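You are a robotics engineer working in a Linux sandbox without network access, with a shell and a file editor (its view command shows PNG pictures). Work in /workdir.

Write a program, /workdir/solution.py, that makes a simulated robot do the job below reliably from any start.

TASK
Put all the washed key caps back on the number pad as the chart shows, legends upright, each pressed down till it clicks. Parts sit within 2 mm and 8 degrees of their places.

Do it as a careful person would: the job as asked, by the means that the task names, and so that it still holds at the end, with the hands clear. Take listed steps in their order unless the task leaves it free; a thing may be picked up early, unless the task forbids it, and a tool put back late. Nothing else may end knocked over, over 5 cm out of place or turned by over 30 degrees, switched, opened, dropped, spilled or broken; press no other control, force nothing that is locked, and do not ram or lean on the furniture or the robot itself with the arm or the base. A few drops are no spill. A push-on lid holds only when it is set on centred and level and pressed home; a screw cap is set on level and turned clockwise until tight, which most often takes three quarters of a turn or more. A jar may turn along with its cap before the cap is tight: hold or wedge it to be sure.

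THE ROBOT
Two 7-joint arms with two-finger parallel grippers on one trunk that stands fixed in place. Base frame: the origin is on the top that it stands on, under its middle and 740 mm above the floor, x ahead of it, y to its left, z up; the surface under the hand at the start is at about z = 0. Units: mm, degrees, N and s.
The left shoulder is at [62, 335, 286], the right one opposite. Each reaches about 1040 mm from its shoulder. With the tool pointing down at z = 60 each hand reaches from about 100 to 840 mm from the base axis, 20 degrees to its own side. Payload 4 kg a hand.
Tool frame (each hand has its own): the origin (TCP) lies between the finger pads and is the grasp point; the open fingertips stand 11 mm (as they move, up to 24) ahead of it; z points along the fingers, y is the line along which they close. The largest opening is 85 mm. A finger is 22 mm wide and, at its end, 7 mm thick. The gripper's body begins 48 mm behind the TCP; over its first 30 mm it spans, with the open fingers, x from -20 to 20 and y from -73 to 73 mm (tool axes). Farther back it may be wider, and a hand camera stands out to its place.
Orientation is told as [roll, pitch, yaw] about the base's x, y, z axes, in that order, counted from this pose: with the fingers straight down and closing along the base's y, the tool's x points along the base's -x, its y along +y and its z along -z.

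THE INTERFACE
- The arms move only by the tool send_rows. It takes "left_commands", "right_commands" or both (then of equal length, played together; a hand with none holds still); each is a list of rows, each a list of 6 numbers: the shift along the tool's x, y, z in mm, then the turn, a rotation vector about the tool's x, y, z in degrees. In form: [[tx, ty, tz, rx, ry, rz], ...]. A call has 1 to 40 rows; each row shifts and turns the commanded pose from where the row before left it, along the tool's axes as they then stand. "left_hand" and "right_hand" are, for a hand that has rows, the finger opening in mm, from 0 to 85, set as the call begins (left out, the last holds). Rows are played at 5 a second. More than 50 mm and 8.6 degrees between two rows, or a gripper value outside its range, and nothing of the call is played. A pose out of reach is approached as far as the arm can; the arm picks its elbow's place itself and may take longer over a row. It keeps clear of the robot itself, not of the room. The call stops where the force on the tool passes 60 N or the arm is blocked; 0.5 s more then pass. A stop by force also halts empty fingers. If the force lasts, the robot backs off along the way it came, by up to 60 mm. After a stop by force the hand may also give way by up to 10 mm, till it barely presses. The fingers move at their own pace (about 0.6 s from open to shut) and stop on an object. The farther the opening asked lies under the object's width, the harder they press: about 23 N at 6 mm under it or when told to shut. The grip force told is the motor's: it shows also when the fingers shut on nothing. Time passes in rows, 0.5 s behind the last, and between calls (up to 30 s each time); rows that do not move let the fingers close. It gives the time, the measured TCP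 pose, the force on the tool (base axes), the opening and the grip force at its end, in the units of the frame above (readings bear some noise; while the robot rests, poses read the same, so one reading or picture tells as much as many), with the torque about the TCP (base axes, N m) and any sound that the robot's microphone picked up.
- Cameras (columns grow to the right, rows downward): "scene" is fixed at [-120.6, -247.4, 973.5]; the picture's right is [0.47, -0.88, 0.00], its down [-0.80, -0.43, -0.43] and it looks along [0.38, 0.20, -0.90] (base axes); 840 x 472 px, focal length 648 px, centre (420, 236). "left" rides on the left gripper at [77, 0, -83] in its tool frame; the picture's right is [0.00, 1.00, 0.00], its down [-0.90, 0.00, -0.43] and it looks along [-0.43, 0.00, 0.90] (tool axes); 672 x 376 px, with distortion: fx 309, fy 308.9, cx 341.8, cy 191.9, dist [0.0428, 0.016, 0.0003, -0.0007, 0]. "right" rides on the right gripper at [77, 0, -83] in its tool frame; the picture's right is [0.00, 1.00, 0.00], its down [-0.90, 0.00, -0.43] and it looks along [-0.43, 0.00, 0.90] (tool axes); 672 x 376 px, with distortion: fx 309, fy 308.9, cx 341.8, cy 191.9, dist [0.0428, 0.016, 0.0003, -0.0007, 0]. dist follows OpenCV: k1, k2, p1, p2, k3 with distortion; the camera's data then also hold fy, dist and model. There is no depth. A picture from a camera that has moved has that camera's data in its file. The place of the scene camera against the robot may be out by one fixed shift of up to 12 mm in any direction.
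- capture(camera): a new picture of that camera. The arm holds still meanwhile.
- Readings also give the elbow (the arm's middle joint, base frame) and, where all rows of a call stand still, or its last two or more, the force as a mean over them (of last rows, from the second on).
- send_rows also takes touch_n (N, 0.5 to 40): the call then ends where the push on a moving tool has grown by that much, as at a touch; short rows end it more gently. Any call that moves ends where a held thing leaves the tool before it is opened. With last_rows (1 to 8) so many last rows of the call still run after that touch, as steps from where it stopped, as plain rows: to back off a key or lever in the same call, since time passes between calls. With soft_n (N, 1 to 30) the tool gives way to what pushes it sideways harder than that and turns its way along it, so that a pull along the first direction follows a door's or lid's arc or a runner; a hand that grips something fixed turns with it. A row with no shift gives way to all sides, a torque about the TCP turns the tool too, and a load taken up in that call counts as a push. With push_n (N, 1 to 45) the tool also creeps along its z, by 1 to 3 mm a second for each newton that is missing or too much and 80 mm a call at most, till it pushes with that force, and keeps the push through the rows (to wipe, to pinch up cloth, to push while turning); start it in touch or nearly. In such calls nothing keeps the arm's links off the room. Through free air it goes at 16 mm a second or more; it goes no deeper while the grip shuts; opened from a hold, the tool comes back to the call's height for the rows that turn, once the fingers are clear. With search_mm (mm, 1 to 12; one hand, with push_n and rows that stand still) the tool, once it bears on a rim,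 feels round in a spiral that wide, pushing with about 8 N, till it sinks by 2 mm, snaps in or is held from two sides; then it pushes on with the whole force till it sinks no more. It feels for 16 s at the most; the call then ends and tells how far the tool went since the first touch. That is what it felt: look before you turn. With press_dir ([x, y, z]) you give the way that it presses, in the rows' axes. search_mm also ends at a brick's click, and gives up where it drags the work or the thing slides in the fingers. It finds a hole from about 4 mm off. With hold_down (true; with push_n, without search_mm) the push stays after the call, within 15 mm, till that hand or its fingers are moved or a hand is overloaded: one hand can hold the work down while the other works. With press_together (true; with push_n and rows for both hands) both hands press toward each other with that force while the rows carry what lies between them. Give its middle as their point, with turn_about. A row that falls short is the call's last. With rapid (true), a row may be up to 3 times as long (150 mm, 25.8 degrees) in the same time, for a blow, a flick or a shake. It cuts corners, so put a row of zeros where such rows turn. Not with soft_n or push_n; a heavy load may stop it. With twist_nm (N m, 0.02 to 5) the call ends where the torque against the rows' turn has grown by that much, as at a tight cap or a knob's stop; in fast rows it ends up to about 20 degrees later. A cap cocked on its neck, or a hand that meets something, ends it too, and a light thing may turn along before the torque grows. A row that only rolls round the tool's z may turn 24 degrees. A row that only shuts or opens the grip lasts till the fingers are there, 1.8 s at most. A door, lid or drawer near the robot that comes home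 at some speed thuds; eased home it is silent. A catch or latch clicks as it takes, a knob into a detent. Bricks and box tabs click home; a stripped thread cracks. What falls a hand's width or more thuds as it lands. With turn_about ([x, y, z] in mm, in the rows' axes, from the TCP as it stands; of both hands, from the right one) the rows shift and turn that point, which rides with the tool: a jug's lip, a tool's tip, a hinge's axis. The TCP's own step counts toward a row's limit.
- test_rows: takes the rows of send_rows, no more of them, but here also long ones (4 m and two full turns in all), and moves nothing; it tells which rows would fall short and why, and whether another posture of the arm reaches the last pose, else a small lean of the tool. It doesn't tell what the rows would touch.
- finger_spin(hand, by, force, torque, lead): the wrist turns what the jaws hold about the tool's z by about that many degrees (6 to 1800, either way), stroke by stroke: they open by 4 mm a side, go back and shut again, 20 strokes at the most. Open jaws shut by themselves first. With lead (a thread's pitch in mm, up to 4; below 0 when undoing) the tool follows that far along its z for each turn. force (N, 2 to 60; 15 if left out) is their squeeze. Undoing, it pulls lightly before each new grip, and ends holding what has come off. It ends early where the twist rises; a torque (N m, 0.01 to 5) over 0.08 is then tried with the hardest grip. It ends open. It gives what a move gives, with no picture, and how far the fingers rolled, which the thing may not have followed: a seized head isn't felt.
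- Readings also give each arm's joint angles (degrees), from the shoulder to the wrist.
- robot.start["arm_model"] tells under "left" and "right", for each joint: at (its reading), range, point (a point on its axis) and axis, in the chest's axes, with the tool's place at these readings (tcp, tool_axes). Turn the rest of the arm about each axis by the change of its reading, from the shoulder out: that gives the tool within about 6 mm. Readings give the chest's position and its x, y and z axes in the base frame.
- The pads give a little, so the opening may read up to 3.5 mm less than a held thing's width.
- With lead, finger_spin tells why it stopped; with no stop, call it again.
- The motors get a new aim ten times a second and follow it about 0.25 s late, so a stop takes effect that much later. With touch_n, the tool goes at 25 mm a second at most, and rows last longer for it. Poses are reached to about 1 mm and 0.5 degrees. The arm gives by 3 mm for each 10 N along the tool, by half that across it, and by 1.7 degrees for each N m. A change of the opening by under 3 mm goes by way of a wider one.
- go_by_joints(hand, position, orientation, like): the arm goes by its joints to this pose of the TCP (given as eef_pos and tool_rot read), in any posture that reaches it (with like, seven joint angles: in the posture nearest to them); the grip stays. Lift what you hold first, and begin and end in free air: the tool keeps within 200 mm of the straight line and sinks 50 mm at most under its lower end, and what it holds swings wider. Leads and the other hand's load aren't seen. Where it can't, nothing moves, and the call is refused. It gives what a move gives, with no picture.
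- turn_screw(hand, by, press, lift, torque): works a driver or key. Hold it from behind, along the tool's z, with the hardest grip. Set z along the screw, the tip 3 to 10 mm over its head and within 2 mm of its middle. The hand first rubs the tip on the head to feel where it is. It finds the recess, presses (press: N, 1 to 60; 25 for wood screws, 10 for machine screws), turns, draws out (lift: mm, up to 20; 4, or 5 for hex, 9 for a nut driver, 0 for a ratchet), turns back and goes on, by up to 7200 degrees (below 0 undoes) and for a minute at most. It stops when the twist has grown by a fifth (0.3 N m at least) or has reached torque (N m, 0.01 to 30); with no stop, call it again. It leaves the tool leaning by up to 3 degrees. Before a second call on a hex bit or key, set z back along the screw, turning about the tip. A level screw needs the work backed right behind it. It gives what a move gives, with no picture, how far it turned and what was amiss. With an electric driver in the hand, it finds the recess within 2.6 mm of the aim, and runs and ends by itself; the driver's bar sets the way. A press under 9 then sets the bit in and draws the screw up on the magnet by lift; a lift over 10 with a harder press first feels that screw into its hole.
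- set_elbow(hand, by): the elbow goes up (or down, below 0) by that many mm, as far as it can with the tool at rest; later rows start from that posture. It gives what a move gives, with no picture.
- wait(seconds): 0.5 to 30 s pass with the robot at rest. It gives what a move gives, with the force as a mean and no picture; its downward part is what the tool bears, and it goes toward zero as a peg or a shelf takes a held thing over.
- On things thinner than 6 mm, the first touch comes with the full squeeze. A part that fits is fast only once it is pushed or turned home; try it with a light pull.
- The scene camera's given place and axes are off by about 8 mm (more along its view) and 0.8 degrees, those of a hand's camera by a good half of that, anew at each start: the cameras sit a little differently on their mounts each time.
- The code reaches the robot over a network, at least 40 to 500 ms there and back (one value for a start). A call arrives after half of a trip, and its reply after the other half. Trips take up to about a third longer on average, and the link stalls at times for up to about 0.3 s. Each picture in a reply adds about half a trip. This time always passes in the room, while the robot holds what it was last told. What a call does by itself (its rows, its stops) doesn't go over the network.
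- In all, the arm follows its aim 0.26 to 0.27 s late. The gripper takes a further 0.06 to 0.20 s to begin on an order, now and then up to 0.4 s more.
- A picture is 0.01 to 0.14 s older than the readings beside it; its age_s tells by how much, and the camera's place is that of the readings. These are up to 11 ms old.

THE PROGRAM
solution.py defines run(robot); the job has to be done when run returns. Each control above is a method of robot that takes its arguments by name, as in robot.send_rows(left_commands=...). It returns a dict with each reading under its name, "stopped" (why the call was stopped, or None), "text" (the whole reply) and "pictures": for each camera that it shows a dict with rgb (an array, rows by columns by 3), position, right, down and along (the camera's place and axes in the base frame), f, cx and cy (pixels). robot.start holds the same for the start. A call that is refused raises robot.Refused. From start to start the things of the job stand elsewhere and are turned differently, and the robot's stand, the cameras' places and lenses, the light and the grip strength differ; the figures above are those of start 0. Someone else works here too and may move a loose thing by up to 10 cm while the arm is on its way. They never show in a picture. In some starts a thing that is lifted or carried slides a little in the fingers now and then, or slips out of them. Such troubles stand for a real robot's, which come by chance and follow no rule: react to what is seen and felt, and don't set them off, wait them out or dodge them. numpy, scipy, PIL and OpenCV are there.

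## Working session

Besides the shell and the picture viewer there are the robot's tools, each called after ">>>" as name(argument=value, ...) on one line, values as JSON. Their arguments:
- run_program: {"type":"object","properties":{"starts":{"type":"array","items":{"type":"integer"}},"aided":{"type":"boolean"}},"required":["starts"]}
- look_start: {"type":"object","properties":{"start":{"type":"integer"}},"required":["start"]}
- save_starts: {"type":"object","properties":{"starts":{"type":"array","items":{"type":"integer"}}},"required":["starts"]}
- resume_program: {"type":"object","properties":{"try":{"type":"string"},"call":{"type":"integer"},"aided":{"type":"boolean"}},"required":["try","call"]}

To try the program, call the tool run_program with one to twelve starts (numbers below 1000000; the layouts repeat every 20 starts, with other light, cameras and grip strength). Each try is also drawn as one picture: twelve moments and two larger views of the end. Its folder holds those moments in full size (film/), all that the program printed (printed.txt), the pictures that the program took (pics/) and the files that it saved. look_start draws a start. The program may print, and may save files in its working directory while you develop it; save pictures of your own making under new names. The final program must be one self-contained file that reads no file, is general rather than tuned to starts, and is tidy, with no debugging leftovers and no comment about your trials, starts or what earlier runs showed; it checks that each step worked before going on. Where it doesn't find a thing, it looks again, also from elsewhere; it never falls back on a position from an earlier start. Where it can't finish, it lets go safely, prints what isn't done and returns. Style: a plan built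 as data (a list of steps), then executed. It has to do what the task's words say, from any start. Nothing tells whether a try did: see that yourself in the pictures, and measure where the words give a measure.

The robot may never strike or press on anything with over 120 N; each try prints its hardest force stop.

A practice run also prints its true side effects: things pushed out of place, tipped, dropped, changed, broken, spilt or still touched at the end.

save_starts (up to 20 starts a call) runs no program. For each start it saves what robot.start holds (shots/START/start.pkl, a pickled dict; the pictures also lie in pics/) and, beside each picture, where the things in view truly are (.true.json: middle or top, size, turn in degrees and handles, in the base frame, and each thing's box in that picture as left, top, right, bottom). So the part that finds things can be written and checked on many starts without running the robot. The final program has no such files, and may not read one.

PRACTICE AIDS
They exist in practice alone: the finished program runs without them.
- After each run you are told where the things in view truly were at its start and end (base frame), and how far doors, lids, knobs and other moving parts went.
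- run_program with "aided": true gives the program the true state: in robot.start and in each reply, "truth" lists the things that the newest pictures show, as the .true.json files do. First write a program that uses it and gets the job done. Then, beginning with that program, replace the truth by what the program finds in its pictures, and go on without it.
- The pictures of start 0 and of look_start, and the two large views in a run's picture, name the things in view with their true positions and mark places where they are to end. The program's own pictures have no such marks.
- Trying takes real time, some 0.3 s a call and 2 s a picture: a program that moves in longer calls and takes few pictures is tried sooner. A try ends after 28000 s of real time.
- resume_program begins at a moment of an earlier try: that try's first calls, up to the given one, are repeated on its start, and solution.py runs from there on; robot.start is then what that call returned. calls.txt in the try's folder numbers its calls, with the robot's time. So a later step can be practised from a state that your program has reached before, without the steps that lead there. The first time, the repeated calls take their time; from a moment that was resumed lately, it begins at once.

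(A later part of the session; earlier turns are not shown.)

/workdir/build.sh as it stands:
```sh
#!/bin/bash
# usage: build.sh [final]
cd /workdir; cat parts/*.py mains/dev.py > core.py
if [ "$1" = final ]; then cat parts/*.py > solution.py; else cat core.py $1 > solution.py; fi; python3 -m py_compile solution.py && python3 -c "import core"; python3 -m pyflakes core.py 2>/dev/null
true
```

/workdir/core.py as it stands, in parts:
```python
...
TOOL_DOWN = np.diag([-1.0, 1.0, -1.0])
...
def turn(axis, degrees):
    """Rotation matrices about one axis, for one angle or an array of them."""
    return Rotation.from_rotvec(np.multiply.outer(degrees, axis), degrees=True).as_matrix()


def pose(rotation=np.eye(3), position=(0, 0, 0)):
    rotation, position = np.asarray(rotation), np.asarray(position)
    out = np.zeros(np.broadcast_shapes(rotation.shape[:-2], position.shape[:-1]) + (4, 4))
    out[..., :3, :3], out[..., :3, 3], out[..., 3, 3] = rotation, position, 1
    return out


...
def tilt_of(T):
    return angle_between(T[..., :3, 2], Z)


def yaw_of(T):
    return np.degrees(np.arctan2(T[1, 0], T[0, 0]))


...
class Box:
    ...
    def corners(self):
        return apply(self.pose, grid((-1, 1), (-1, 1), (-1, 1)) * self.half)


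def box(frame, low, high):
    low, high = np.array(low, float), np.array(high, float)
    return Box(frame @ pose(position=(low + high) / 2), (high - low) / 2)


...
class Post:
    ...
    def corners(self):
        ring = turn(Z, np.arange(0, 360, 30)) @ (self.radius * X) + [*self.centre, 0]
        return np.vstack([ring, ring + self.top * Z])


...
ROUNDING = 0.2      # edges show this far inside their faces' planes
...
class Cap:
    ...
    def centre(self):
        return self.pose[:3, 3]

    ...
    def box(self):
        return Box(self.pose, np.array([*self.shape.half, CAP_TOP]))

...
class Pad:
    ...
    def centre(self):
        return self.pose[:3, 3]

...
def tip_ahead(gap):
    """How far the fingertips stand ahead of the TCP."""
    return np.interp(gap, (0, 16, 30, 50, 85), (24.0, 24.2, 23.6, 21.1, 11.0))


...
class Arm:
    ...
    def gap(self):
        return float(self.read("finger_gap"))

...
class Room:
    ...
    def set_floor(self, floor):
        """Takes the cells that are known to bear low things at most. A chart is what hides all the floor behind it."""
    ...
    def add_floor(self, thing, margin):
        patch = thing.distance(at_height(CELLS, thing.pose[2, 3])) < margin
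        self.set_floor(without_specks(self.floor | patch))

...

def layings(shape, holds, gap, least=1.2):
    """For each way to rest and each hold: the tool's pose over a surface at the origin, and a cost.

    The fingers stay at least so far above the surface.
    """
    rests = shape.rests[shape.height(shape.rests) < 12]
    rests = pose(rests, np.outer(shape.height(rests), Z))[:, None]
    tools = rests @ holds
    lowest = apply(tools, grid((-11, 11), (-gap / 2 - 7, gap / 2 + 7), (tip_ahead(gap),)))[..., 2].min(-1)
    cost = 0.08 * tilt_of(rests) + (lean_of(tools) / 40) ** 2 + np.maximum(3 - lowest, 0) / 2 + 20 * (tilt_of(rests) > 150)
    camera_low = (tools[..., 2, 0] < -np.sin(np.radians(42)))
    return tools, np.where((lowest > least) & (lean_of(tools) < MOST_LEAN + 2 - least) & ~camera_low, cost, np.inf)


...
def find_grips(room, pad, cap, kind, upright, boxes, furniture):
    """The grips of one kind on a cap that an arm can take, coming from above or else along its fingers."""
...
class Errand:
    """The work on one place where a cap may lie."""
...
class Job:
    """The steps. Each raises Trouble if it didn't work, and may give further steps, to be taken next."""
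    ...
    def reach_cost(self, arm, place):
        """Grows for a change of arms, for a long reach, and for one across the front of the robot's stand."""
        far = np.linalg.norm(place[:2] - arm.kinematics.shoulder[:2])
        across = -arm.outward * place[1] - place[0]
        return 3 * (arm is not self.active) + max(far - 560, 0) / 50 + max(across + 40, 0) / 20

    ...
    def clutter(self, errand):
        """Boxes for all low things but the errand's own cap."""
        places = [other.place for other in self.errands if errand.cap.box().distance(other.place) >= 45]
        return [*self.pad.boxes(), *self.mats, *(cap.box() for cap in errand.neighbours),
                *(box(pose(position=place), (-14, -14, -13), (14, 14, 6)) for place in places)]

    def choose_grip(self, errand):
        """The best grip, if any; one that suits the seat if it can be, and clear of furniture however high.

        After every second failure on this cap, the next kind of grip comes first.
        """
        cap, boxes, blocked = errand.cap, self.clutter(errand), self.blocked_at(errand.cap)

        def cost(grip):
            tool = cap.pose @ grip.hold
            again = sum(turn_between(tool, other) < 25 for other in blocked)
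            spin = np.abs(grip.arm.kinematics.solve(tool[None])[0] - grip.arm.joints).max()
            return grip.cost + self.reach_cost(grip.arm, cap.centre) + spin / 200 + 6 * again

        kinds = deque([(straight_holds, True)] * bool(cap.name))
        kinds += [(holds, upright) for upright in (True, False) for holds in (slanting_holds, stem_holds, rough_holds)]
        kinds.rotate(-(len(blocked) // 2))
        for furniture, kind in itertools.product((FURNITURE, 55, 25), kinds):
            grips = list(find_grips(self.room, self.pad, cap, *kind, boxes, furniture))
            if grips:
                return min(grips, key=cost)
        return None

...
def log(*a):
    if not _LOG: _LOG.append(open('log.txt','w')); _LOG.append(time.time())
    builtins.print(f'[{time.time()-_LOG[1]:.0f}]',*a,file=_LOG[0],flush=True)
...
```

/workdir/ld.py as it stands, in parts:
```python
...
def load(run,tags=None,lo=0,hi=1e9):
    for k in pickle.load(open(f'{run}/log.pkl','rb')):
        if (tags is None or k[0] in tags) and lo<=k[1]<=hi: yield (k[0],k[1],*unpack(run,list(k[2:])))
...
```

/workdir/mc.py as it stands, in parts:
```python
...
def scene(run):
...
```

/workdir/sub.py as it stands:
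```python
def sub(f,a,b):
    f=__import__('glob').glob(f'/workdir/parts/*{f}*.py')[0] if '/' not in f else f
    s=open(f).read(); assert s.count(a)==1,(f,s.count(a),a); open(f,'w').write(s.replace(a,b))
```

View /workdir/v/a.png

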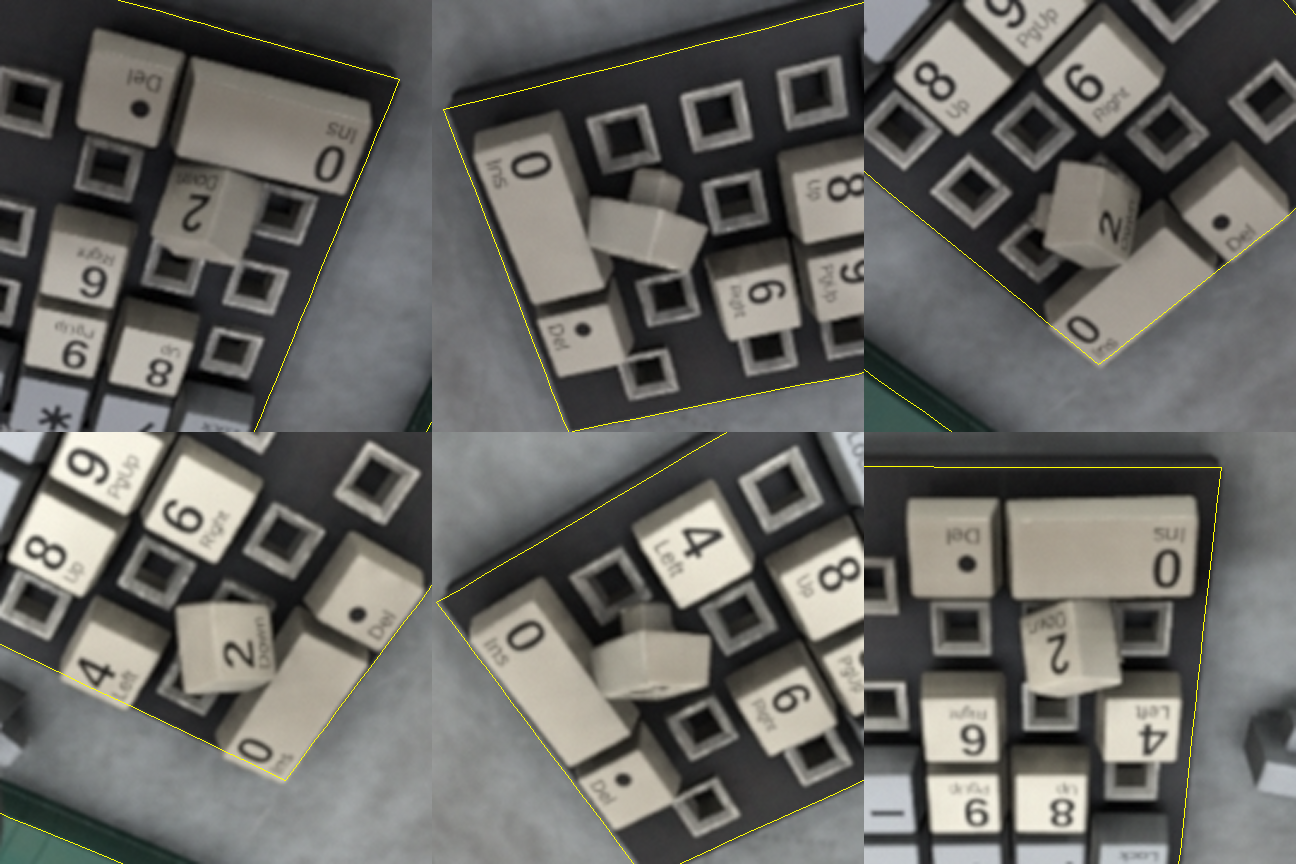

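```bash
cd /workdir; cat parts/40_cap.py; cat parts/10_geom.py
```

```text
# ---------------------------------------------------------------- the caps

CAP_TOP = 9.0
SKIRT = -1.0        # the height of the body's lower face in the cap's frame
SKIRT_HALF, TOP_HALF, STEM_HALF = 9.0, 7.8, 3.5
ROUNDING = 0.2      # edges show this far inside their faces' planes
LEGEND_SCALE = 3


class Solid:
    """A block with a rectangular top and bottom."""

    def __init__(self, low_half, high_half, low, high):
        signs = np.array([(1, -1), (1, 1), (-1, 1), (-1, -1)])
        self.corners = np.vstack([np.column_stack([signs * low_half, [low] * 4]),
                                  np.column_stack([signs * high_half, [high] * 4])])
        self.faces = np.array([[i, (i + 1) % 4, (i + 1) % 4 + 4, i + 4] for i in range(4)]
                              + [[4, 5, 6, 7], [3, 2, 1, 0]])
        a, b, c, _ = self.corners[self.faces.T]
        self.normals = unit(np.cross(b - a, c - b))
        self.offsets = np.sum(self.normals * a, 1)

    def distance(self, points):
        return (points @ self.normals.T - self.offsets).max(-1)

    def hides(self, points, eyes):
        """For each eye and point, whether the block lies between them."""
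        start = points @ self.normals.T - self.offsets + 2 * ROUNDING
        rate = (eyes[..., None, :] - points) @ self.normals.T
        at = -start / np.where(np.abs(rate) < 1e-9, 1e-9, rate)
        return np.where(rate < 0, at, 0).max(-1) < np.where(rate < 0, 1, at).min(-1)

    def edges(self, spacing, faces):
        """Points along the edges of some faces, with each edge's direction and both its normals."""
        for i, j in itertools.combinations(range(6), 2):
            ends = np.intersect1d(self.faces[i], self.faces[j])
            if len(ends) == 2 and i in faces and j in faces:
                a, b = self.corners[ends]
                length = np.linalg.norm(b - a)
                count = round((length - 2) / spacing)
                for step in 1 + (np.arange(count) + 0.5) * (length - 2) / count:
                    yield a + step * unit(b - a), unit(b - a), self.normals[i], self.normals[j]


class Shape:
    """A cap's body and stem."""

    def __init__(self, name, extra):
        self.name = name
        self.half, self.top_half = SKIRT_HALF + np.array(extra), TOP_HALF + np.array(extra)
        self.body = Solid(self.half, self.top_half, SKIRT, CAP_TOP)
        self.stem = Solid([STEM_HALF] * 2, [STEM_HALF] * 2, -CAP_TOP, SKIRT)
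        self.corners = np.vstack([self.body.corners, self.stem.corners[:4]])
        edges = [*self.body.edges(2.2, range(6)), *self.stem.edges(2.2, (0, 1, 2, 3, 5))]
        self.points, self.along, self.left, self.right = map(np.array, zip(*edges))
        self.points -= ROUNDING * (self.left + self.right)
        self.symmetry = 2 if any(extra) else 4
        x, y = (np.arange(-n, n + 1) / LEGEND_SCALE for n in np.floor((self.top_half - 0.6) * LEGEND_SCALE))
        self.face = np.stack([*np.meshgrid(x, -y), np.full((len(y), len(x)), CAP_TOP)], -1)

    def visible(self, eyes):
        """Which edge points show from eyes in the cap's frame."""
        sight = unit(eyes[..., None, :] - self.points)
        facing = np.maximum(np.sum(sight * self.left, -1), np.sum(sight * self.right, -1)) > 0.12
        return facing & ~self.body.hides(self.points, eyes) & ~self.stem.hides(self.points, eyes)

    @cached_property
    def rests(self):
        """The turns in which it can lie on a level surface, all but for their yaw.

        It stands on its stem, lies on its top, and for each side leans on the skirt or lies on that side.
        """
        on_side = 90 + np.degrees(np.arctan2(SKIRT_HALF - TOP_HALF, CAP_TOP - SKIRT))
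        out = [np.eye(3), turn(X, 180)]
        for axis, half in zip((Y, X, -Y, -X), np.tile(self.half, 2)):
            on_skirt = np.degrees(np.arctan2(SKIRT + CAP_TOP - 0.4, half - STEM_HALF + 0.3))
            out += [turn(axis, on_skirt), turn(axis, on_side)]
        return np.array(out)

    def resting_turns(self, step=6):
        """Its resting turns at every yaw that makes a difference."""
        return np.concatenate([turn(Z, np.arange(0, 360 / (self.symmetry if i < 2 else 1), step)) @ rest
                               for i, rest in enumerate(self.rests[:2 + 8 // self.symmetry])])

    def any_turns(self, step=15):
        """All its turns that look different, about so many degrees apart."""
        out = []
        for tilt in range(0, 181, step):
            count = max(round(360 / self.symmetry / step * np.sin(np.radians(tilt))), 1)
            for spin in np.arange(count) * 360 / self.symmetry / count:
                out.append(turn(Z, np.arange(0, 360, step)) @ turn(X, tilt) @ turn(Z, spin))
        return np.concatenate(out)

    def height(self, rotations):
        """How high its middle lies over the surface that it rests on."""
        return -(rotations[..., 2, :] @ self.corners.T).min(-1)


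SHAPES = {name: Shape(name, extra) for name, extra in
          (("square", (0, 0)), ("wide", (PITCH / 2, 0)), ("tall", (0, PITCH / 2)))}


@dataclass(eq=False)
class Cap:
    """A cap as it was seen. Its name, and with it the way its legend points, may be unknown."""
    shape: Shape
    pose: np.ndarray
    name: str = None
    match: float = 0.0      # how well the legend matches
    share: float = 0.0      # how much of its edges the pictures bear out
    stem: float = 0.0       # the same for the stem alone
    score: float = 0.0      # all the evidence, to compare guesses

    @property
    def centre(self):
        return self.pose[:3, 3]

    @property
    def likely(self):
        return self.share > 0.3 if self.name else self.score > 6 and self.share > 0.5

    @property
    def sure(self):
        """Other things have a cap's outline too; only its legend or its stem tells it from them."""
        return self.likely and (self.name is not None or self.stem > 0.31)

    def corners(self, grown=1.0):
        return apply(self.pose, self.shape.corners * grown)

    def box(self):
        return Box(self.pose, np.array([*self.shape.half, CAP_TOP]))

    def moved(self, by):
        return replace(self, pose=by @ self.pose)


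def edge_pixels(view, shape, placed):
    """For poses of a cap: its edge points' pixels, direction numbers and lengths as seen."""
    points = apply(placed, shape.points)
    pixels = view.project(points)
    step = view.project(apply(placed, shape.points + shape.along)) - pixels
    direction = np.rint(np.arctan2(step[..., 0], -step[..., 1]) / np.pi * DIRECTIONS).astype(int) % DIRECTIONS
    shows = shape.visible(apply(inverse(placed), view.eye[None])[..., 0, :]) & view.clear(pixels)
    return pixels, direction, shows * np.minimum(np.linalg.norm(step, axis=-1) / view.scale(points), 1)


def search_cap(views, shape, rotations, places, resting=True):
    """For each turn, its best score and pose; resting places lie under the cap, others in its middle."""
    lifts = np.outer(shape.height(rotations) * resting, Z)
    middle = places.mean(0) + lifts
    total = np.zeros((len(rotations), len(places)), np.float32)
    for view in views:
        pixels, direction, length = edge_pixels(view, shape, pose(rotations, middle))
        shifts = view.project(places + lifts.mean(0)) - view.project(middle.mean(0))
        reach = int(np.abs(shifts).max()) + 2
        if reach > 150 or not length.any():
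            continue
        low = np.floor(pixels[length > 0].min(0)).astype(int) - reach
        size = (np.ceil(pixels[length > 0].max(0)).astype(int) + reach + 4 - low) // 2 * 2
        cut = np.float32([[1, 0, -low[0]], [0, 1, -low[1]]])
        maps = np.array([cv2.GaussianBlur(np.float32(cv2.warpAffine(plane, cut, size)) / 255 - 0.2, None,
                                          0.55 * view.scale(middle[0])) for plane in view.edges])
        halves = np.array([[maps[:, i::2, j::2] for j in (0, 1)] for i in (0, 1)])
        windows = np.lib.stride_tricks.sliding_window_view(halves, (reach + 1,) * 2, (3, 4))
        corner, odd = np.divmod(np.rint(pixels).astype(int) - low - reach, 2)
        for i, shown in enumerate(length > 0):
            stack = windows[(*odd[i, shown].T[::-1], direction[i, shown], *corner[i, shown].T[::-1])]
            scores = np.tensordot(np.float32(length[i, shown]), stack, 1)
            total[i] += pixel_values(scores, (shifts[None] + reach) / 2)[0]
    return total.max(1) / len(views), pose(rotations, places[total.argmax(1)] + lifts)


def edge_marks(view, shape, placed, reach):
    """Measures a cap's edges within reach (mm) of where the pose puts them."""
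    shows = shape.visible(apply(inverse(placed), view.eye[None])[0])
    reach = np.clip(round(reach * view.scale(placed[:3, 3]) * 4) / 4, 1.25, 10)
    outward, along = (part @ placed[:3, :3].T for part in (shape.left + shape.right, shape.along))
    pixels, normals, steps, fall = edge_profiles(view, view.rgb, apply(placed, shape.points), outward, along, reach)
    change = np.sqrt(np.mean(fall ** 2, -1)) / (pixel_values(view.gray, pixels[:, None]) + 25)
    offset, strength = peak_offsets(steps, change * np.exp(-0.3 * (steps / reach) ** 2))
    weights = shows * view.clear(pixels) * strength / (strength + 0.04)
    return Marks(view, shape.points, pixels + offset[:, None] * normals, normals, weights)


# ---------------------------------------------------------------- the legends

@cache
def legends():
    """For each cap, where its top is lighter (above 0) or darker than its ground."""
    ink = np.frombuffer(zlib.decompress(base64.b64decode(LEGEND_INK)), np.uint8).astype(np.float32) / 7
    out = {}
    for name, key in KEYS.items():
        rows, columns, _ = SHAPES[key.shape].face.shape
        out[name] = ink[:rows * columns].reshape(rows, columns) * (1 if key.colour == "blue" else -1)
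        ink = ink[rows * columns:]
    return out


def strokes(image):
    """What is left of a picture of a cap's top when broad shadows are taken out."""
    return image - cv2.GaussianBlur(image, None, 1.3 * LEGEND_SCALE, borderType=cv2.BORDER_REFLECT)


def top_face(view, shape, placed):
    """A cap's top as the picture shows it, its blur along x and y, and how squarely it is seen."""
    points = apply(placed, shape.face.reshape(-1, 3)).reshape(shape.face.shape)
    pixels = view.project(points)
    stretch = np.array([np.linalg.norm(np.diff(pixels, axis=k), axis=-1).mean() for k in (1, 0)])
    blur = np.sqrt(np.clip((0.75 / (stretch + 1e-6)) ** 2 - 1.1, 0.1, 50))
    facing = unit(view.eye - points.mean((0, 1))) @ placed[:3, 2]
    return pixel_values(view.gray, pixels), blur, max(facing - 0.3, 0) * (view.clear(pixels).mean() > 0.85)


def legend_matches(views, cap, options):
    """How well the cap's top matches each legend and quarter turn; also how well it shows."""
    total, shown = np.zeros(len(options)), 0.0
    for view in views:
        face, blur, weight = top_face(view, cap.shape, cap.pose)
        if weight > 0:
            shown += weight
            face = np.pad(strokes(np.log(np.maximum(face[2:-2, 2:-2], 0) + 10)), 4)
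            for i, (name, quarter) in enumerate(options):
                ink = cv2.GaussianBlur(np.rot90(legends()[name], quarter).copy(), None, blur[0], sigmaY=blur[1])
                ink = np.pad(strokes(ink[2:-2, 2:-2]), 2)
                total[i] += weight * cv2.matchTemplate(face, ink, cv2.TM_CCOEFF_NORMED).max()
    return total / max(shown, 1e-6), shown


def read_legend(views, cap):
    """The cap with its name and its true turn, if its legend is plain; also how well its top shows."""
    options = [(name, quarter) for name in KEYS for quarter in range(4)
               if np.rot90(legends()[name], quarter).shape == cap.shape.face.shape[:2]]
    matches, shown = legend_matches(views, cap, options)
    second, match = np.sort(matches)[-2:]
    if match < 0.7 or match - second < 0.25 * (1 - match) + 0.01 or shown < 0.15:
        return replace(cap, name=None, match=match), shown
    name, quarter = options[matches.argmax()]
    return Cap(SHAPES[KEYS[name].shape], cap.pose @ pose(turn(Z, 90 * quarter)), name, match), shown


def legend_marks(view, name, placed):
    """Measures where the strokes of a legend lie, from the shades along them."""
    shape = SHAPES[KEYS[name].shape]
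    _, blur, weight = top_face(view, shape, placed)
    ink = cv2.GaussianBlur(legends()[name], None, blur[0], sigmaY=blur[1])
    near = cv2.dilate(np.abs(ink), np.ones((3, 3))) > 0.15
    near[[0, 1, -2, -1]] = near[:, [0, 1, -2, -1]] = False
    local, ink = shape.face[near], ink[near]
    pixels = view.project(apply(placed, local))
    shade, *around = pixel_values(view.gray, pixels + np.array([(0, 0), *np.eye(2), *-np.eye(2)])[:, None] / 2)
    slope = np.subtract(around[:2], around[2:]).T
    light = np.column_stack([np.ones(len(ink)), local[:, :2], local[:, :2] ** 2])
    terms = np.hstack([light, ink[:, None] * light[:, :3]])
    expected, blank = (part @ np.linalg.lstsq(part, shade, rcond=None)[0] for part in (terms, light))
    size = np.linalg.norm(slope, axis=1) + 1e-3
    offset = np.clip((expected - shade) / size, -2, 2)
    likeness = np.std(expected - blank) / (np.std(shade - blank) + 1e-3)
    weights = 30 * weight * (likeness > 0.5) * view.clear(pixels) * size ** 2 / np.sum(size ** 2)
    return Marks(view, local, pixels + offset[:, None] * unit(slope), unit(slope), weights)


def fit_cap(views, cap, spread, axes=np.eye(3)):
    """Fits the cap's pose to its edges and its legend, and weighs the evidence for it."""
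    def measure(placed, reach):
        marks = [edge_marks(view, cap.shape, placed, reach) for view in views]
        return marks + [legend_marks(view, cap.name, placed) for view in views if cap.name]

    start = cap.pose
    placed = align(measure, start, near_pose(start, spread, axes), (1.5, 1.0, 0.6, 0.4))
    cap, shown = read_legend(views, replace(cap, pose=placed))
    if cap.name:
        prior = near_pose(start @ inverse(placed) @ cap.pose, spread, axes)
        cap.pose = align(measure, cap.pose, prior, (0.6, 0.4))
    found, whole = np.zeros((2, len(cap.shape.points)))
    for view in views:
        pixels, direction, length = edge_pixels(view, cap.shape, cap.pose)
        column, row = np.rint(pixels.T * (length > 0)).astype(int)
        found += length * view.edges[direction, row, column] / 255
        whole += length
    stem = cap.shape.points[:, 2] < SKIRT - 0.5
    cap.share, cap.stem = found.sum() / (whole.sum() + 1e-3), found[stem].sum() / (whole[stem].sum() + 6)
    cap.score = np.sum(found - 0.3 * whole) / len(views) + 30 * (cap.match - 0.65) * min(2 * shown / len(views), 1)
    return cap


def distinct(shape, scores, poses, count):
    """The best few poses that differ clearly from each other."""
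    chosen = []
    for placed in poses[np.argsort(-scores)[:150]]:
        corners = apply(placed, shape.corners)
        if all(np.linalg.norm(corners[:, None] - other, axis=-1).min(1).max() > 4 for _, other in chosen):
            chosen.append((placed, corners))
    return [placed for placed, _ in chosen[:count]]


def cap_guesses(views, place, shapes, surfaces):
    """Caps that may explain the pictures, resting near the place on surfaces at the given heights."""
    found = []
    for shape in shapes:
        span = np.arange(-13.0, 14) if shape.name == "square" else np.arange(-20.0, 21)
        places = grid(span + place[0], span + place[1], surfaces)
        scores, poses = search_cap(views, shape, shape.resting_turns(), places)
        found += [fit_cap(views, Cap(shape, placed), (3, 3, 2, 3, 3, 10)) for placed in distinct(shape, scores, poses, 3)]
    return found


def leaning_guesses(views, place, shapes):
    """Caps that may explain the pictures, near the place and at any slant."""
    found, span = [], np.arange(-12, 12.1, 1.5)
    for shape in shapes:
        places = grid(span, span, span[3:-3]) + place
        scores, poses = search_cap(views, shape, shape.any_turns(), places, resting=False)
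        found += [fit_cap(views, Cap(shape, placed), (3, 3, 3, 15, 15, 15)) for placed in distinct(shape, scores, poses, 8)]
    return found


def settled(cap, surfaces):
    """The cap exactly at rest on one of the surfaces, if that is about how it was seen."""
    ups = cap.shape.rests[:, 2] @ cap.pose[:3, :3].T
    up = ups[ups[:, 2].argmax()]
    level = replace(cap, pose=turned_towards(cap.pose, up, Z, cap.centre))
    gaps = np.subtract(surfaces, level.corners()[:, 2].min())
    gap = gaps[np.abs(gaps).argmin()]
    return level.moved(pose(position=gap * Z)) if angle_between(up, Z) < 3 and abs(gap) < 1.8 else cap


def find_again(view, cap, approach):
    """The cap where one more picture shows it, if it still lies about as it did.

    One picture tells little about its distance, so it is kept at its depth along the fingers' approach.
    """
    span = np.arange(-6, 6.1, 0.5)
    rotations = turn(Z, np.arange(-12, 13, 3)) @ cap.pose[:3, :3]
    scores, poses = search_cap([view], cap.shape, rotations, grid(span, span, (0,)) + cap.centre, resting=False)
    fits = [fit_cap([view], replace(cap, pose=placed), (3, 3, 0.15, 0.5, 0.5, 5)) for placed in (cap.pose, poses[scores.argmax()])]
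    seen = same_cap(max(fits, key=lambda fit: fit.score), cap)
    sight = unit(seen.centre - view.eye)
    return seen.moved(pose(position=sight * ((cap.centre - seen.centre) @ approach) / (sight @ approach)))


def find_in_hand(view, tool, cap):
    """A held cap where its own hand's camera shows it. It may have slid or turned between the fingers.

    One picture tells little about its distance, so it is kept near its depth in the fingers.
    """
    axes = tool[:3, :3]
    firm = fit_cap([view], cap, (1.5, 0.5, 0.35, 0.7, 2, 1), axes)
    places = cap.centre + np.outer(np.arange(-9, 9.1, 0.5), axes[:, 0])
    rotations = turn(axes[:, 1], np.arange(-32, 33, 4)) @ cap.pose[:3, :3]
    scores, poses = search_cap([view], cap.shape, rotations, places, resting=False)
    slid = [fit_cap([view], replace(cap, pose=placed), (3, 0.5, 0.35, 0.7, 6, 1), axes)
            for placed in [cap.pose, *distinct(cap.shape, scores, poses, 2)]]
    return same_cap(max([firm, *slid], key=lambda fit: fit.score + 2 * (fit is firm)), cap)


def same_cap(seen, known):
    """The cap as it is seen now, provided that it is the known one."""
    if seen.name and known.name and (seen.name != known.name or turn_between(seen.pose, known.pose) > 45):
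        raise Trouble(f"the cap taken for {known.name} now reads {seen.name}")
    if seen.share < (0.3 if seen.name else 0.45):
        raise Trouble("the cap isn't where it was")
    if seen.name and not known.name:
        quarters = seen.pose @ pose(turn(Z, np.arange(0, 360, 90)))
        return replace(known, pose=quarters[turn_between(known.pose, quarters).argmin()])
    return replace(known, pose=seen.pose)

# ---------------------------------------------------------------- geometry

X, Y, Z = np.eye(3)
TOOL_DOWN = np.diag([-1.0, 1.0, -1.0])


class Trouble(Exception):
    """A step did not work out; the caller may look again and retry."""


def unit(v):
    return v / np.maximum(np.linalg.norm(v, axis=-1, keepdims=True), 1e-9)


def turn(axis, degrees):
    """Rotation matrices about one axis, for one angle or an array of them."""
    return Rotation.from_rotvec(np.multiply.outer(degrees, axis), degrees=True).as_matrix()


def pose(rotation=np.eye(3), position=(0, 0, 0)):
    rotation, position = np.asarray(rotation), np.asarray(position)
    out = np.zeros(np.broadcast_shapes(rotation.shape[:-2], position.shape[:-1]) + (4, 4))
    out[..., :3, :3], out[..., :3, 3], out[..., 3, 3] = rotation, position, 1
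    return out


def twist(six):
    """The pose made by a shift and a rotation vector."""
    six = np.asarray(six, float)
    return pose(Rotation.from_rotvec(six[..., 3:], degrees=True).as_matrix(), six[..., :3])


def untwist(T):
    spin = Rotation.from_matrix(T[..., :3, :3]).as_rotvec(degrees=True)
    return np.concatenate([T[..., :3, 3], spin], -1)


def inverse(T):
    return np.linalg.inv(T)


def apply(T, points):
    return points @ np.swapaxes(T[..., :3, :3], -1, -2) + T[..., None, :3, 3]


def shifted(T, by):
    return pose(position=by) @ T


def angle_between(a, b):
    return np.degrees(np.arccos(np.clip(np.sum(unit(a) * unit(b), -1), -1, 1)))


def tilt_of(T):
    return angle_between(T[..., :3, 2], Z)


def yaw_of(T):
    return np.degrees(np.arctan2(T[1, 0], T[0, 0]))


def turn_between(a, b):
    return np.linalg.norm(untwist(inverse(a) @ b)[..., 3:], axis=-1)


def grid(*axes):
    """Every combination of the given values, one a row."""
    return np.stack(np.meshgrid(*axes, indexing="ij"), -1).reshape(-1, len(axes)).astype(float)


def tool_down(position, yaw):
    return pose(turn(Z, yaw) @ TOOL_DOWN, position)


def lean_of(tools):
    return 180 - tilt_of(tools)


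def turned_towards(T, direction, goal, pivot, most=180):
    """The pose turned about the pivot, so that the direction comes nearer to the goal by so many degrees."""
    spin = turn(unit(np.cross(direction, goal)), min(angle_between(direction, goal), most))
    return pose(spin, pivot - spin @ pivot) @ T


@dataclass
class Box:
    pose: np.ndarray
    half: np.ndarray

    def local(self, points):
        return (points - self.pose[:3, 3]) @ self.pose[:3, :3]

    def distance(self, points):
        beyond = np.abs(self.local(points)) - self.half
        return np.linalg.norm(np.maximum(beyond, 0), axis=-1) + np.minimum(beyond.max(-1), 0)

    def aside(self, points):
        """The distance seen from above, for a level box."""
        return (np.abs(self.local(points)) - self.half)[..., :2].max(-1)

    def corners(self):
        return apply(self.pose, grid((-1, 1), (-1, 1), (-1, 1)) * self.half)


def box(frame, low, high):
    low, high = np.array(low, float), np.array(high, float)
    return Box(frame @ pose(position=(low + high) / 2), (high - low) / 2)


@dataclass
class Post:
    """An upright cylinder that stands on the table."""
    centre: np.ndarray
    radius: float
    top: float

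    def distance(self, points):
        return np.maximum(np.linalg.norm(points[..., :2] - self.centre, axis=-1) - self.radius, points[..., 2] - self.top)

    def corners(self):
        ring = turn(Z, np.arange(0, 360, 30)) @ (self.radius * X) + [*self.centre, 0]
        return np.vstack([ring, ring + self.top * Z])
```

```bash
cd /workdir; python3 - <<'E'
from sub import sub
sub('75_grip','''def layings(shape''','''def pinching_holds(cap):
    """Holds on the highest part of a cap that has sunk into a gap."""
    slides = np.array([0, -3, 3, -6, 6])
    for yaw, depth in itertools.product(range(0, 360, 15), (8, 6, 4.5, 3)):
        level = pose(cap.pose[:3, :3].T @ turn(Z, yaw))
        points = cap.shape.points @ level[:3, :3]
        bottom = points[:, 2].max() - depth
        part = points[points[:, 2] > bottom]
        middle = (part.max(0) + part.min(0)) * [0.5, 0.5, 0] + bottom * Z
        width = np.ptp(part[:, 1]) + 2 * ROUNDING
        if width > 6:
            yield width, level @ pose(TOOL_DOWN, middle + np.outer(slides, X)), np.abs(slides) / 3 + 20 / depth + width / 3


def layings(shape''')
sub('80_job','''        kinds.rotate(''','''        kinds.append((pinching_holds, True))
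        kinds.rotate(''')
E
./build.sh
cat > t32.py <<'E'
from ld import *
from mc import scene
np.set_printoptions(suppress=True,precision=1,linewidth=200)
run='runs/020_start12'
job=scene(run)
for _,n,views,cap,place,pad in load(run,['identify'],730,930):
    if np.linalg.norm(cap.centre[:2]-[282,-94.5])>4: continue
    job.pad=pad; job.room.set_floor(job.floor0); job.room.add_floor(cap.box(),18)
    e=Errand(cap.centre,cap=cap); t=time.time()
    G=list(find_grips(job.room,job.pad,cap,pinching_holds,True,job.clutter(e),100))
    print(n,len(pad.seated),len(G),time.time()-t, cap.corners()[:,2].max())
    for g in sorted(G,key=lambda g:g.cost)[:3]:
        T=cap.pose@g.hold; print('  ',round(g.width,1),round(g.cost,1),T[:3,3]-[0,0,tip_ahead(g.width)],round(yaw_of(T)))
E
python3 t32.py
```

```text
737 9 1674 4.408463478088379 35.91316347125246
   9.5 10.1 [282.4 -93.9  30.5] -120
   12.8 10.2 [282.2 -94.3  29. ] -120
   9.3 10.9 [281.  -97.3  30.5] -135
747 9 1678 4.550260782241821 36.0166262979253
   9.5 10.2 [282.2 -94.   30.6] -120
   12.7 10.3 [282.  -94.3  29.1] -120
   9.3 10.9 [280.9 -97.3  30.6] -135
777 9 1700 5.303562641143799 36.04989128439534
   9.5 10.2 [282.  -95.   30.6] -120
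   12.7 10.3 [281.8 -95.4  29.1] -120
   9.3 10.8 [280.7 -98.3  30.6] -135
917 11 1722 4.892478704452515 36.03082871159921
   12.7 10.4 [280.4 -94.7  30.3] -120
   12.6 10.5 [279.2 -94.3  30.3] -105
   12.6 10.5 [279.2 -94.3  30.3] -105
927 11 1320 3.9290544986724854 35.93045240490951
   12.7 10.4 [280.  -94.5  30.2] -120
   12.6 10.5 [278.8 -94.1  30.2] -105
   12.6 10.5 [278.8 -94.1  30.2] -105
```

```bash
cd /workdir; cat mains/exp3.py; cat > mains/exp5.py <<'E'

import os
_choose=Job.choose_grip; _n=[0]
def choose_grip(self,errand):
    cap=errand.cap
    if os.getcwd().endswith(('start0','start1')) and errand.looks==1 and _n[0]<7 and 20<tilt_of(cap.pose)<150:
        G=list(find_grips(self.room,self.pad,cap,pinching_holds,True,self.clutter(errand),100))
        if G:
            _n[0]+=1; g=min(G,key=lambda g:g.cost+self.reach_cost(g.arm,cap.centre)); log('PRINT pinch',round(tilt_of(cap.pose)),round(g.width,1)); return g
    return _choose(self,errand)
Job.choose_grip=choose_grip
E
./build.sh mains/exp5.py
```

```text
_choose=Job.choose_grip; _done=[]
KINDS=[(rough_holds,True),(stem_holds,True),(slanting_holds,False),(rough_holds,False),(stem_holds,False)]
def choose(self,errand):
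    if errand in _done: return _choose(self,errand)
    _done.append(errand)
    for k in range(len(KINDS)):
        kind=KINDS[(len(_done)+k)%len(KINDS)]
        G=list(find_grips(self.room,self.pad,errand.cap,*kind,self.clutter(errand),100))
        if not kind[1]: G=[g for g in G if lean_of(errand.cap.pose@g.hold)>35]
        if kind[0] is rough_holds: G=[g for g in G if g.width>21.5]
        if G:
            g=min(G,key=lambda g:g.cost+self.reach_cost(g.arm,errand.cap.centre)); log('PRINT forced',kind[0].__name__,kind[1],round(g.width,1),'tilt',round(tilt_of(errand.cap.pose))); return g
    return _choose(self,errand)
Job.choose_grip=choose
```

>>> run_program(starts=[0,1,68,70,74,47])

```text
start 0: the program ran to its end; ended at 1577 s after 622 calls; force stops 0; side effects: none; picture: runs/021_start0/film.png
truly, at the start (base frame, mm): lock key cap middle [105.0, 36.0, 9.0], turned 56.0 degrees; slash key cap middle [110.0, -136.0, 9.0], turned -129.0 degrees; star key cap middle [277.0, -408.0, 9.0], turned -177.0 degrees; back key cap middle [221.0, -13.0, 14.0], turned -24.0 degrees; seven key cap middle [404.0, -17.0, 9.0], turned 42.0 degrees; eight key cap middle [145.0, 41.0, 9.0], turned 7.0 degrees; nine key cap middle [137.0, -31.0, 9.0], turned -173.0 degrees; minus key cap middle [450.0, 84.0, 9.0], turned 89.0 degrees; four key cap middle [164.0, 6.0, 9.0], turned 3.0 degrees; five key cap middle [179.0, -136.0, 9.0], turned -144.0 degrees; six key cap middle [487.0, 106.0, 9.0], turned 156.0 degrees; plus key cap middle [314.0, -374.0, 9.0], turned -134.0 degrees; one key cap middle [405.0, -220.0, 9.0], turned -105.0 degrees; two key cap middle [186.0, -276.0, 9.0], turned 20.0 degrees; three key cap middle [195.0, -81.0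, 9.0], turned -169.0 degrees; enter key cap middle [363.0, -404.0, 9.0], turned 96.0 degrees
truly, at the end (base frame, mm): lock key cap middle [339.0, -81.0, 17.0], turned -91.0 degrees; slash key cap middle [339.0, -100.0, 17.0], turned -91.0 degrees; star key cap middle [338.0, -119.0, 17.0], turned -91.0 degrees; back key cap middle [338.0, -138.0, 17.0], turned -91.0 degrees; seven key cap middle [320.0, -81.0, 17.0], turned -93.0 degrees; eight key cap middle [320.0, -100.0, 17.0], turned -90.0 degrees; nine key cap middle [319.0, -119.0, 17.0], turned -91.0 degrees; minus key cap middle [319.0, -138.0, 17.0], turned -91.0 degrees; four key cap middle [301.0, -81.0, 17.0], turned -91.0 degrees; five key cap middle [301.0, -100.0, 17.0], turned -91.0 degrees; six key cap middle [300.0, -119.0, 17.0], turned -89.0 degrees; plus key cap middle [300.0, -138.0, 17.0], turned -90.0 degrees; one key cap middle [282.0, -81.0, 17.0], turned -91.0 degrees; two key cap middle [281.0, -100.0, 17.0], turned -91.0 degrees; three key cap middle [281.0, -119.0, 17.0], turned -90.0 degrees; enter key cap middle [271.0, -138.0, 17.0], turned -90.0 degrees
Trouble in the step insert: the right arm stopped on its way (stopped (right hand): the held thing left the tool; the commanded pose is now the measured one).
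Trouble in the step insert: the right arm stopped on its way (stopped (right hand): the held thing left the tool; the commanded pose is now the measured one).
All caps are on the pad.

start 1: the program ran to its end; ended at 1731 s after 669 calls; force stops 0; side effects: none; picture: runs/021_start1/film.png
truly, at the start (base frame, mm): lock key cap middle [182.0, -16.0, 9.0], turned -29.0 degrees; slash key cap middle [143.0, -63.0, 9.0], turned 51.0 degrees; star key cap middle [207.0, -61.0, 9.0], turned -169.0 degrees; back key cap middle [388.0, 247.0, 9.0], turned -11.0 degrees; seven key cap middle [129.0, 43.0, 9.0], turned 167.0 degrees; eight key cap middle [406.0, 189.0, 9.0], turned 53.0 degrees; nine key cap middle [188.0, 150.0, 9.0], turned 122.0 degrees; minus key cap middle [325.0, 275.0, 9.0], turned 92.0 degrees; four key cap middle [197.0, 43.0, 9.0], turned 88.0 degrees; five key cap middle [393.0, -195.0, 9.0], turned -99.0 degrees; six key cap middle [393.0, 47.0, 9.0], turned -59.0 degrees; plus key cap middle [337.0, -297.0, 9.0], turned -71.0 degrees; one key cap middle [287.0, -294.0, 9.0], turned -45.0 degrees; two key cap middle [402.0, -69.0, 9.0], turned -39.0 degrees; three key cap middle [403.0, -268.0, 9.0], turned -120.0 degrees; enter key cap middle [155.0, -127.0, 9.0], turned 119.0 degrees
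truly, at the end (base frame, mm): lock key cap middle [338.0, 20.0, 17.0], turned -89.0 degrees; slash key cap middle [338.0, 1.0, 17.0], turned -89.0 degrees; star key cap middle [339.0, -18.0, 17.0], turned -88.0 degrees; back key cap middle [339.0, -38.0, 17.0], turned -89.0 degrees; seven key cap middle [319.0, 19.0, 17.0], turned -89.0 degrees; eight key cap middle [319.0, 0.0, 17.0], turned -88.0 degrees; nine key cap middle [320.0, -19.0, 17.0], turned -89.0 degrees; minus key cap middle [320.0, -38.0, 17.0], turned -89.0 degrees; four key cap middle [300.0, 19.0, 17.0], turned -89.0 degrees; five key cap middle [300.0, 0.0, 17.0], turned -86.0 degrees; six key cap middle [301.0, -19.0, 17.0], turned -89.0 degrees; plus key cap middle [301.0, -38.0, 17.0], turned -89.0 degrees; one key cap middle [281.0, 18.0, 17.0], turned -91.0 degrees; two key cap middle [281.0, -1.0, 17.0], turned -89.0 degrees; three key cap middle [282.0, -20.0, 17.0], turned -89.0 degrees; enter key cap middle [272.0, -39.0, 17.0], turned -89.0 degrees
Trouble in the step insert: the cap slipped out of the fingers.
All caps are on the pad.

start 68: the program ran to its end; ended at 325 s after 112 calls; force stops 0; side effects: none; picture: runs/021_start68/film.png
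truly, at the start (base frame, mm): lock key cap middle [350.0, 36.0, 9.0], turned 122.0 degrees; slash key cap middle [278.0, -496.0, 9.0], turned -101.0 degrees; star key cap middle [363.0, -356.0, 9.0], turned -158.0 degrees; back key cap middle [71.0, 72.0, 9.0], turned -17.0 degrees; seven key cap middle [182.0, -421.0, 9.0], turned 166.0 degrees; eight key cap middle [301.0, 109.0, 9.0], turned 67.0 degrees; nine key cap middle [90.0, -161.0, 9.0], turned -161.0 degrees; minus key cap middle [358.0, -177.0, 9.0], turned -17.0 degrees; four key cap middle [141.0, 75.0, 9.0], turned -8.0 degrees; five key cap middle [119.0, -106.0, 9.0], turned -169.0 degrees; six key cap middle [350.0, -100.0, 9.0], turned 93.0 degrees; plus key cap middle [134.0, -184.0, 9.0], turned -55.0 degrees; one key cap middle [374.0, -280.0, 9.0], turned -123.0 degrees; three key cap middle [295.0, -427.0, 9.0], turned -2.0 degrees; zero key cap middle [191.0, 108.0, 9.0], turned -62.0 degrees; point key cap middle [366.0, -221.0, 9.0], turned 48.0 degrees
truly, at the end (base frame, mm): lock key cap middle [350.0, 36.0, 9.0], turned 122.0 degrees; slash key cap middle [278.0, -496.0, 9.0], turned -101.0 degrees; star key cap middle [363.0, -356.0, 9.0], turned -158.0 degrees; back key cap middle [71.0, 72.0, 9.0], turned -17.0 degrees; seven key cap middle [182.0, -421.0, 9.0], turned 166.0 degrees; eight key cap middle [301.0, 109.0, 9.0], turned 67.0 degrees; nine key cap middle [90.0, -161.0, 9.0], turned -161.0 degrees; minus key cap middle [358.0, -177.0, 9.0], turned -17.0 degrees; four key cap middle [141.0, 75.0, 9.0], turned -8.0 degrees; five key cap middle [119.0, -106.0, 9.0], turned -169.0 degrees; six key cap middle [350.0, -100.0, 9.0], turned 93.0 degrees; plus key cap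 middle [134.0, -184.0, 9.0], turned -55.0 degrees; one key cap middle [374.0, -280.0, 9.0], turned -123.0 degrees; three key cap middle [295.0, -427.0, 9.0], turned -2.0 degrees; zero key cap middle [191.0, 108.0, 9.0], turned -62.0 degrees; point key cap middle [366.0, -221.0, 9.0], turned 48.0 degrees
Trouble in the step calibrate: the pictures of the pad don't agree.
Trouble in the step calibrate: the pictures of the pad don't agree.
Trouble in the step calibrate: the pictures of the pad don't agree.
Trouble in the step calibrate: the pictures of the pad don't agree.
Trouble in the step calibrate: the pictures of the pad don't agree.
Trouble in the step calibrate: the pictures of the pad don't agree.
Not on the pad: Num Lock, /, *, Back, 7, 8, 9, -, 4, 5, 6, +, 1, 2, 3, Enter, 0, Del

start 70: the program ran to its end; ended at 1740 s after 661 calls; force stops 0; side effects: none; picture: runs/021_start70/film.png
truly, at the start (base frame, mm): lock key cap middle [193.0, 157.0, 9.0], turned 67.0 degrees; slash key cap middle [91.0, -227.0, 9.0], turned 73.0 degrees; star key cap middle [211.0, -103.0, 9.0], turned 146.0 degrees; back key cap middle [341.0, 215.0, 9.0], turned 70.0 degrees; seven key cap middle [388.0, -347.0, 9.0], turned -104.0 degrees; eight key cap middle [242.0, 211.0, 9.0], turned 30.0 degrees; nine key cap middle [182.0, 30.0, 9.0], turned -77.0 degrees; minus key cap middle [409.0, 97.0, 9.0], turned -40.0 degrees; four key cap middle [161.0, -59.0, 9.0], turned -147.0 degrees; five key cap middle [168.0, -213.0, 9.0], turned 170.0 degrees; six key cap middle [493.0, 172.0, 9.0], turned -171.0 degrees; plus key cap middle [411.0, -175.0, 9.0], turned 171.0 degrees; one key cap middle [314.0, -331.0, 9.0], turned -80.0 degrees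; two key cap middle [269.0, -4.0, 9.0], turned 80.0 degrees; three key cap middle [404.0, -298.0, 9.0], turned 86.0 degrees; enter key cap middle [111.0, -58.0, 9.0], turned -31.0 degrees
truly, at the end (base frame, mm): lock key cap middle [338.0, -32.0, 17.0], turned -91.0 degrees; slash key cap middle [337.0, -51.0, 17.0], turned -90.0 degrees; star key cap middle [337.0, -70.0, 17.0], turned -91.0 degrees; back key cap middle [336.0, -89.0, 17.0], turned -91.0 degrees; seven key cap middle [319.0, -31.0, 17.0], turned -91.0 degrees; eight key cap middle [318.0, -51.0, 17.0], turned -91.0 degrees; nine key cap middle [318.0, -70.0, 17.0], turned -92.0 degrees; minus key cap middle [317.0, -89.0, 17.0], turned -91.0 degrees; four key cap middle [299.0, -31.0, 17.0], turned -92.0 degrees; five key cap middle [299.0, -50.0, 17.0], turned -91.0 degrees; six key cap middle [299.0, -69.0, 17.0], turned -91.0 degrees; plus key cap middle [298.0, -88.0, 17.0], turned -91.0 degrees; one key cap middle [280.0, -31.0, 17.0], turned -92.0 degrees; two key cap middle [280.0, -50.0, 17.0], turned -91.0 degrees; three key cap middle [280.0, -69.0, 17.0], turned -91.0 degrees; enter key cap middle [270.0, -88.0, 17.0], turned -92.0 degrees
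Trouble in the step pick: the fingers didn't close on the cap.
All caps are on the pad.

start 74: the program ran to its end; ended at 1441 s after 557 calls; force stops 0; side effects: none; picture: runs/021_start74/film.png
truly, at the start (base frame, mm): lock key cap middle [210.0, -14.0, 9.0], turned 84.0 degrees; slash key cap middle [225.0, -332.0, 9.0], turned 163.0 degrees; star key cap middle [197.0, 87.0, 9.0], turned 177.0 degrees; back key cap middle [403.0, 161.0, 9.0], turned 98.0 degrees; seven key cap middle [165.0, 33.0, 9.0], turned 89.0 degrees; nine key cap middle [171.0, 140.0, 9.0], turned -161.0 degrees; minus key cap middle [394.0, 28.0, 9.0], turned 99.0 degrees; four key cap middle [94.0, 97.0, 9.0], turned 173.0 degrees; five key cap middle [322.0, -324.0, 9.0], turned 78.0 degrees; six key cap middle [333.0, 71.0, 14.0], turned 59.0 degrees; plus key cap middle [131.0, -115.0, 9.0], turned -88.0 degrees; one key cap middle [404.0, -205.0, 9.0], turned 90.0 degrees; two key cap middle [338.0, 270.0, 9.0], turned -4.0 degrees; three key cap middle [117.0, -163.0, 9.0], turned -161.0 degrees; enter key cap middle [164.0, -75.0, 9.0], turned -74.0 degrees; zero key cap middle [118.0, 19.0, 9.0], turned -88.0 degrees
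truly, at the end (base frame, mm): lock key cap middle [339.0, 19.0, 17.0], turned -89.0 degrees; slash key cap middle [339.0, 0.0, 17.0], turned -89.0 degrees; star key cap middle [340.0, -19.0, 17.0], turned -89.0 degrees; back key cap middle [340.0, -38.0, 17.0], turned -89.0 degrees; seven key cap middle [320.0, 19.0, 17.0], turned -89.0 degrees; eight key cap middle [320.0, 0.0, 17.0], turned -88.0 degrees; nine key cap middle [321.0, -19.0, 17.0], turned -89.0 degrees; minus key cap middle [321.0, -38.0, 17.0], turned -89.0 degrees; four key cap middle [301.0, 19.0, 17.0], turned -89.0 degrees; five key cap middle [301.0, 0.0, 17.0], turned -89.0 degrees; six key cap middle [301.0, -19.0, 17.0], turned -89.0 degrees; plus key cap middle [302.0, -38.0, 17.0], turned -89.0 degrees; one key cap middle [282.0, 18.0, 17.0], turned -89.0 degrees; two key cap middle [282.0, -1.0, 17.0], turned -88.0 degrees; three key cap middle [282.0, -20.0, 17.0], turned -90.0 degrees; enter key cap middle [273.0, -39.0, 17.0], turned -89.0 degrees
All caps are on the pad.

start 47: the program ran to its end; ended at 1754 s after 682 calls; force stops 0; side effects: none; picture: runs/021_start47/film.png
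truly, at the start (base frame, mm): lock key cap middle [167.0, 103.0, 9.0], turned -32.0 degrees; slash key cap middle [128.0, -212.0, 9.0], turned 60.0 degrees; star key cap middle [95.0, -108.0, 9.0], turned -100.0 degrees; back key cap middle [397.0, 119.0, 9.0], turned 153.0 degrees; seven key cap middle [138.0, 31.0, 9.0], turned 99.0 degrees; eight key cap middle [157.0, 148.0, 9.0], turned 106.0 degrees; nine key cap middle [403.0, -69.0, 9.0], turned -179.0 degrees; minus key cap middle [175.0, 59.0, 9.0], turned -87.0 degrees; four key cap middle [90.0, -45.0, 9.0], turned 121.0 degrees; five key cap middle [237.0, -84.0, 9.0], turned 119.0 degrees; six key cap middle [163.0, -26.0, 9.0], turned -70.0 degrees; plus key cap middle [406.0, -184.0, 9.0], turned 12.0 degrees; one key cap middle [355.0, -330.0, 9.0], turned 126.0 degrees; two key cap middle [406.0, 1.0, 9.0], turned 113.0 degrees; three key cap middle [186.0, -253.0, 9.0], turned 161.0 degrees; enter key cap middle [385.0, -236.0, 9.0], turned -125.0 degrees
truly, at the end (base frame, mm): lock key cap middle [337.0, 18.0, 17.0], turned -91.0 degrees; slash key cap middle [338.0, -1.0, 17.0], turned -89.0 degrees; star key cap middle [338.0, -20.0, 17.0], turned -89.0 degrees; back key cap middle [338.0, -39.0, 17.0], turned -89.0 degrees; seven key cap middle [318.0, 18.0, 17.0], turned -88.0 degrees; eight key cap middle [319.0, -1.0, 17.0], turned -89.0 degrees; nine key cap middle [319.0, -20.0, 17.0], turned -88.0 degrees; minus key cap middle [319.0, -40.0, 17.0], turned -89.0 degrees; four key cap middle [299.0, 17.0, 17.0], turned -90.0 degrees; five key cap middle [299.0, -2.0, 17.0], turned -89.0 degrees; six key cap middle [300.0, -21.0, 17.0], turned -89.0 degrees; plus key cap middle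 [300.0, -40.0, 17.0], turned -89.0 degrees; one key cap middle [280.0, 17.0, 17.0], turned -89.0 degrees; two key cap middle [280.0, -2.0, 17.0], turned -89.0 degrees; three key cap middle [281.0, -21.0, 17.0], turned -89.0 degrees; enter key cap middle [272.0, -40.0, 17.0], turned -88.0 degrees
Trouble in the step insert: the right arm stopped on its way (stopped (right hand): the held thing left the tool; the commanded pose is now the measured one).
All caps are on the pad.
```

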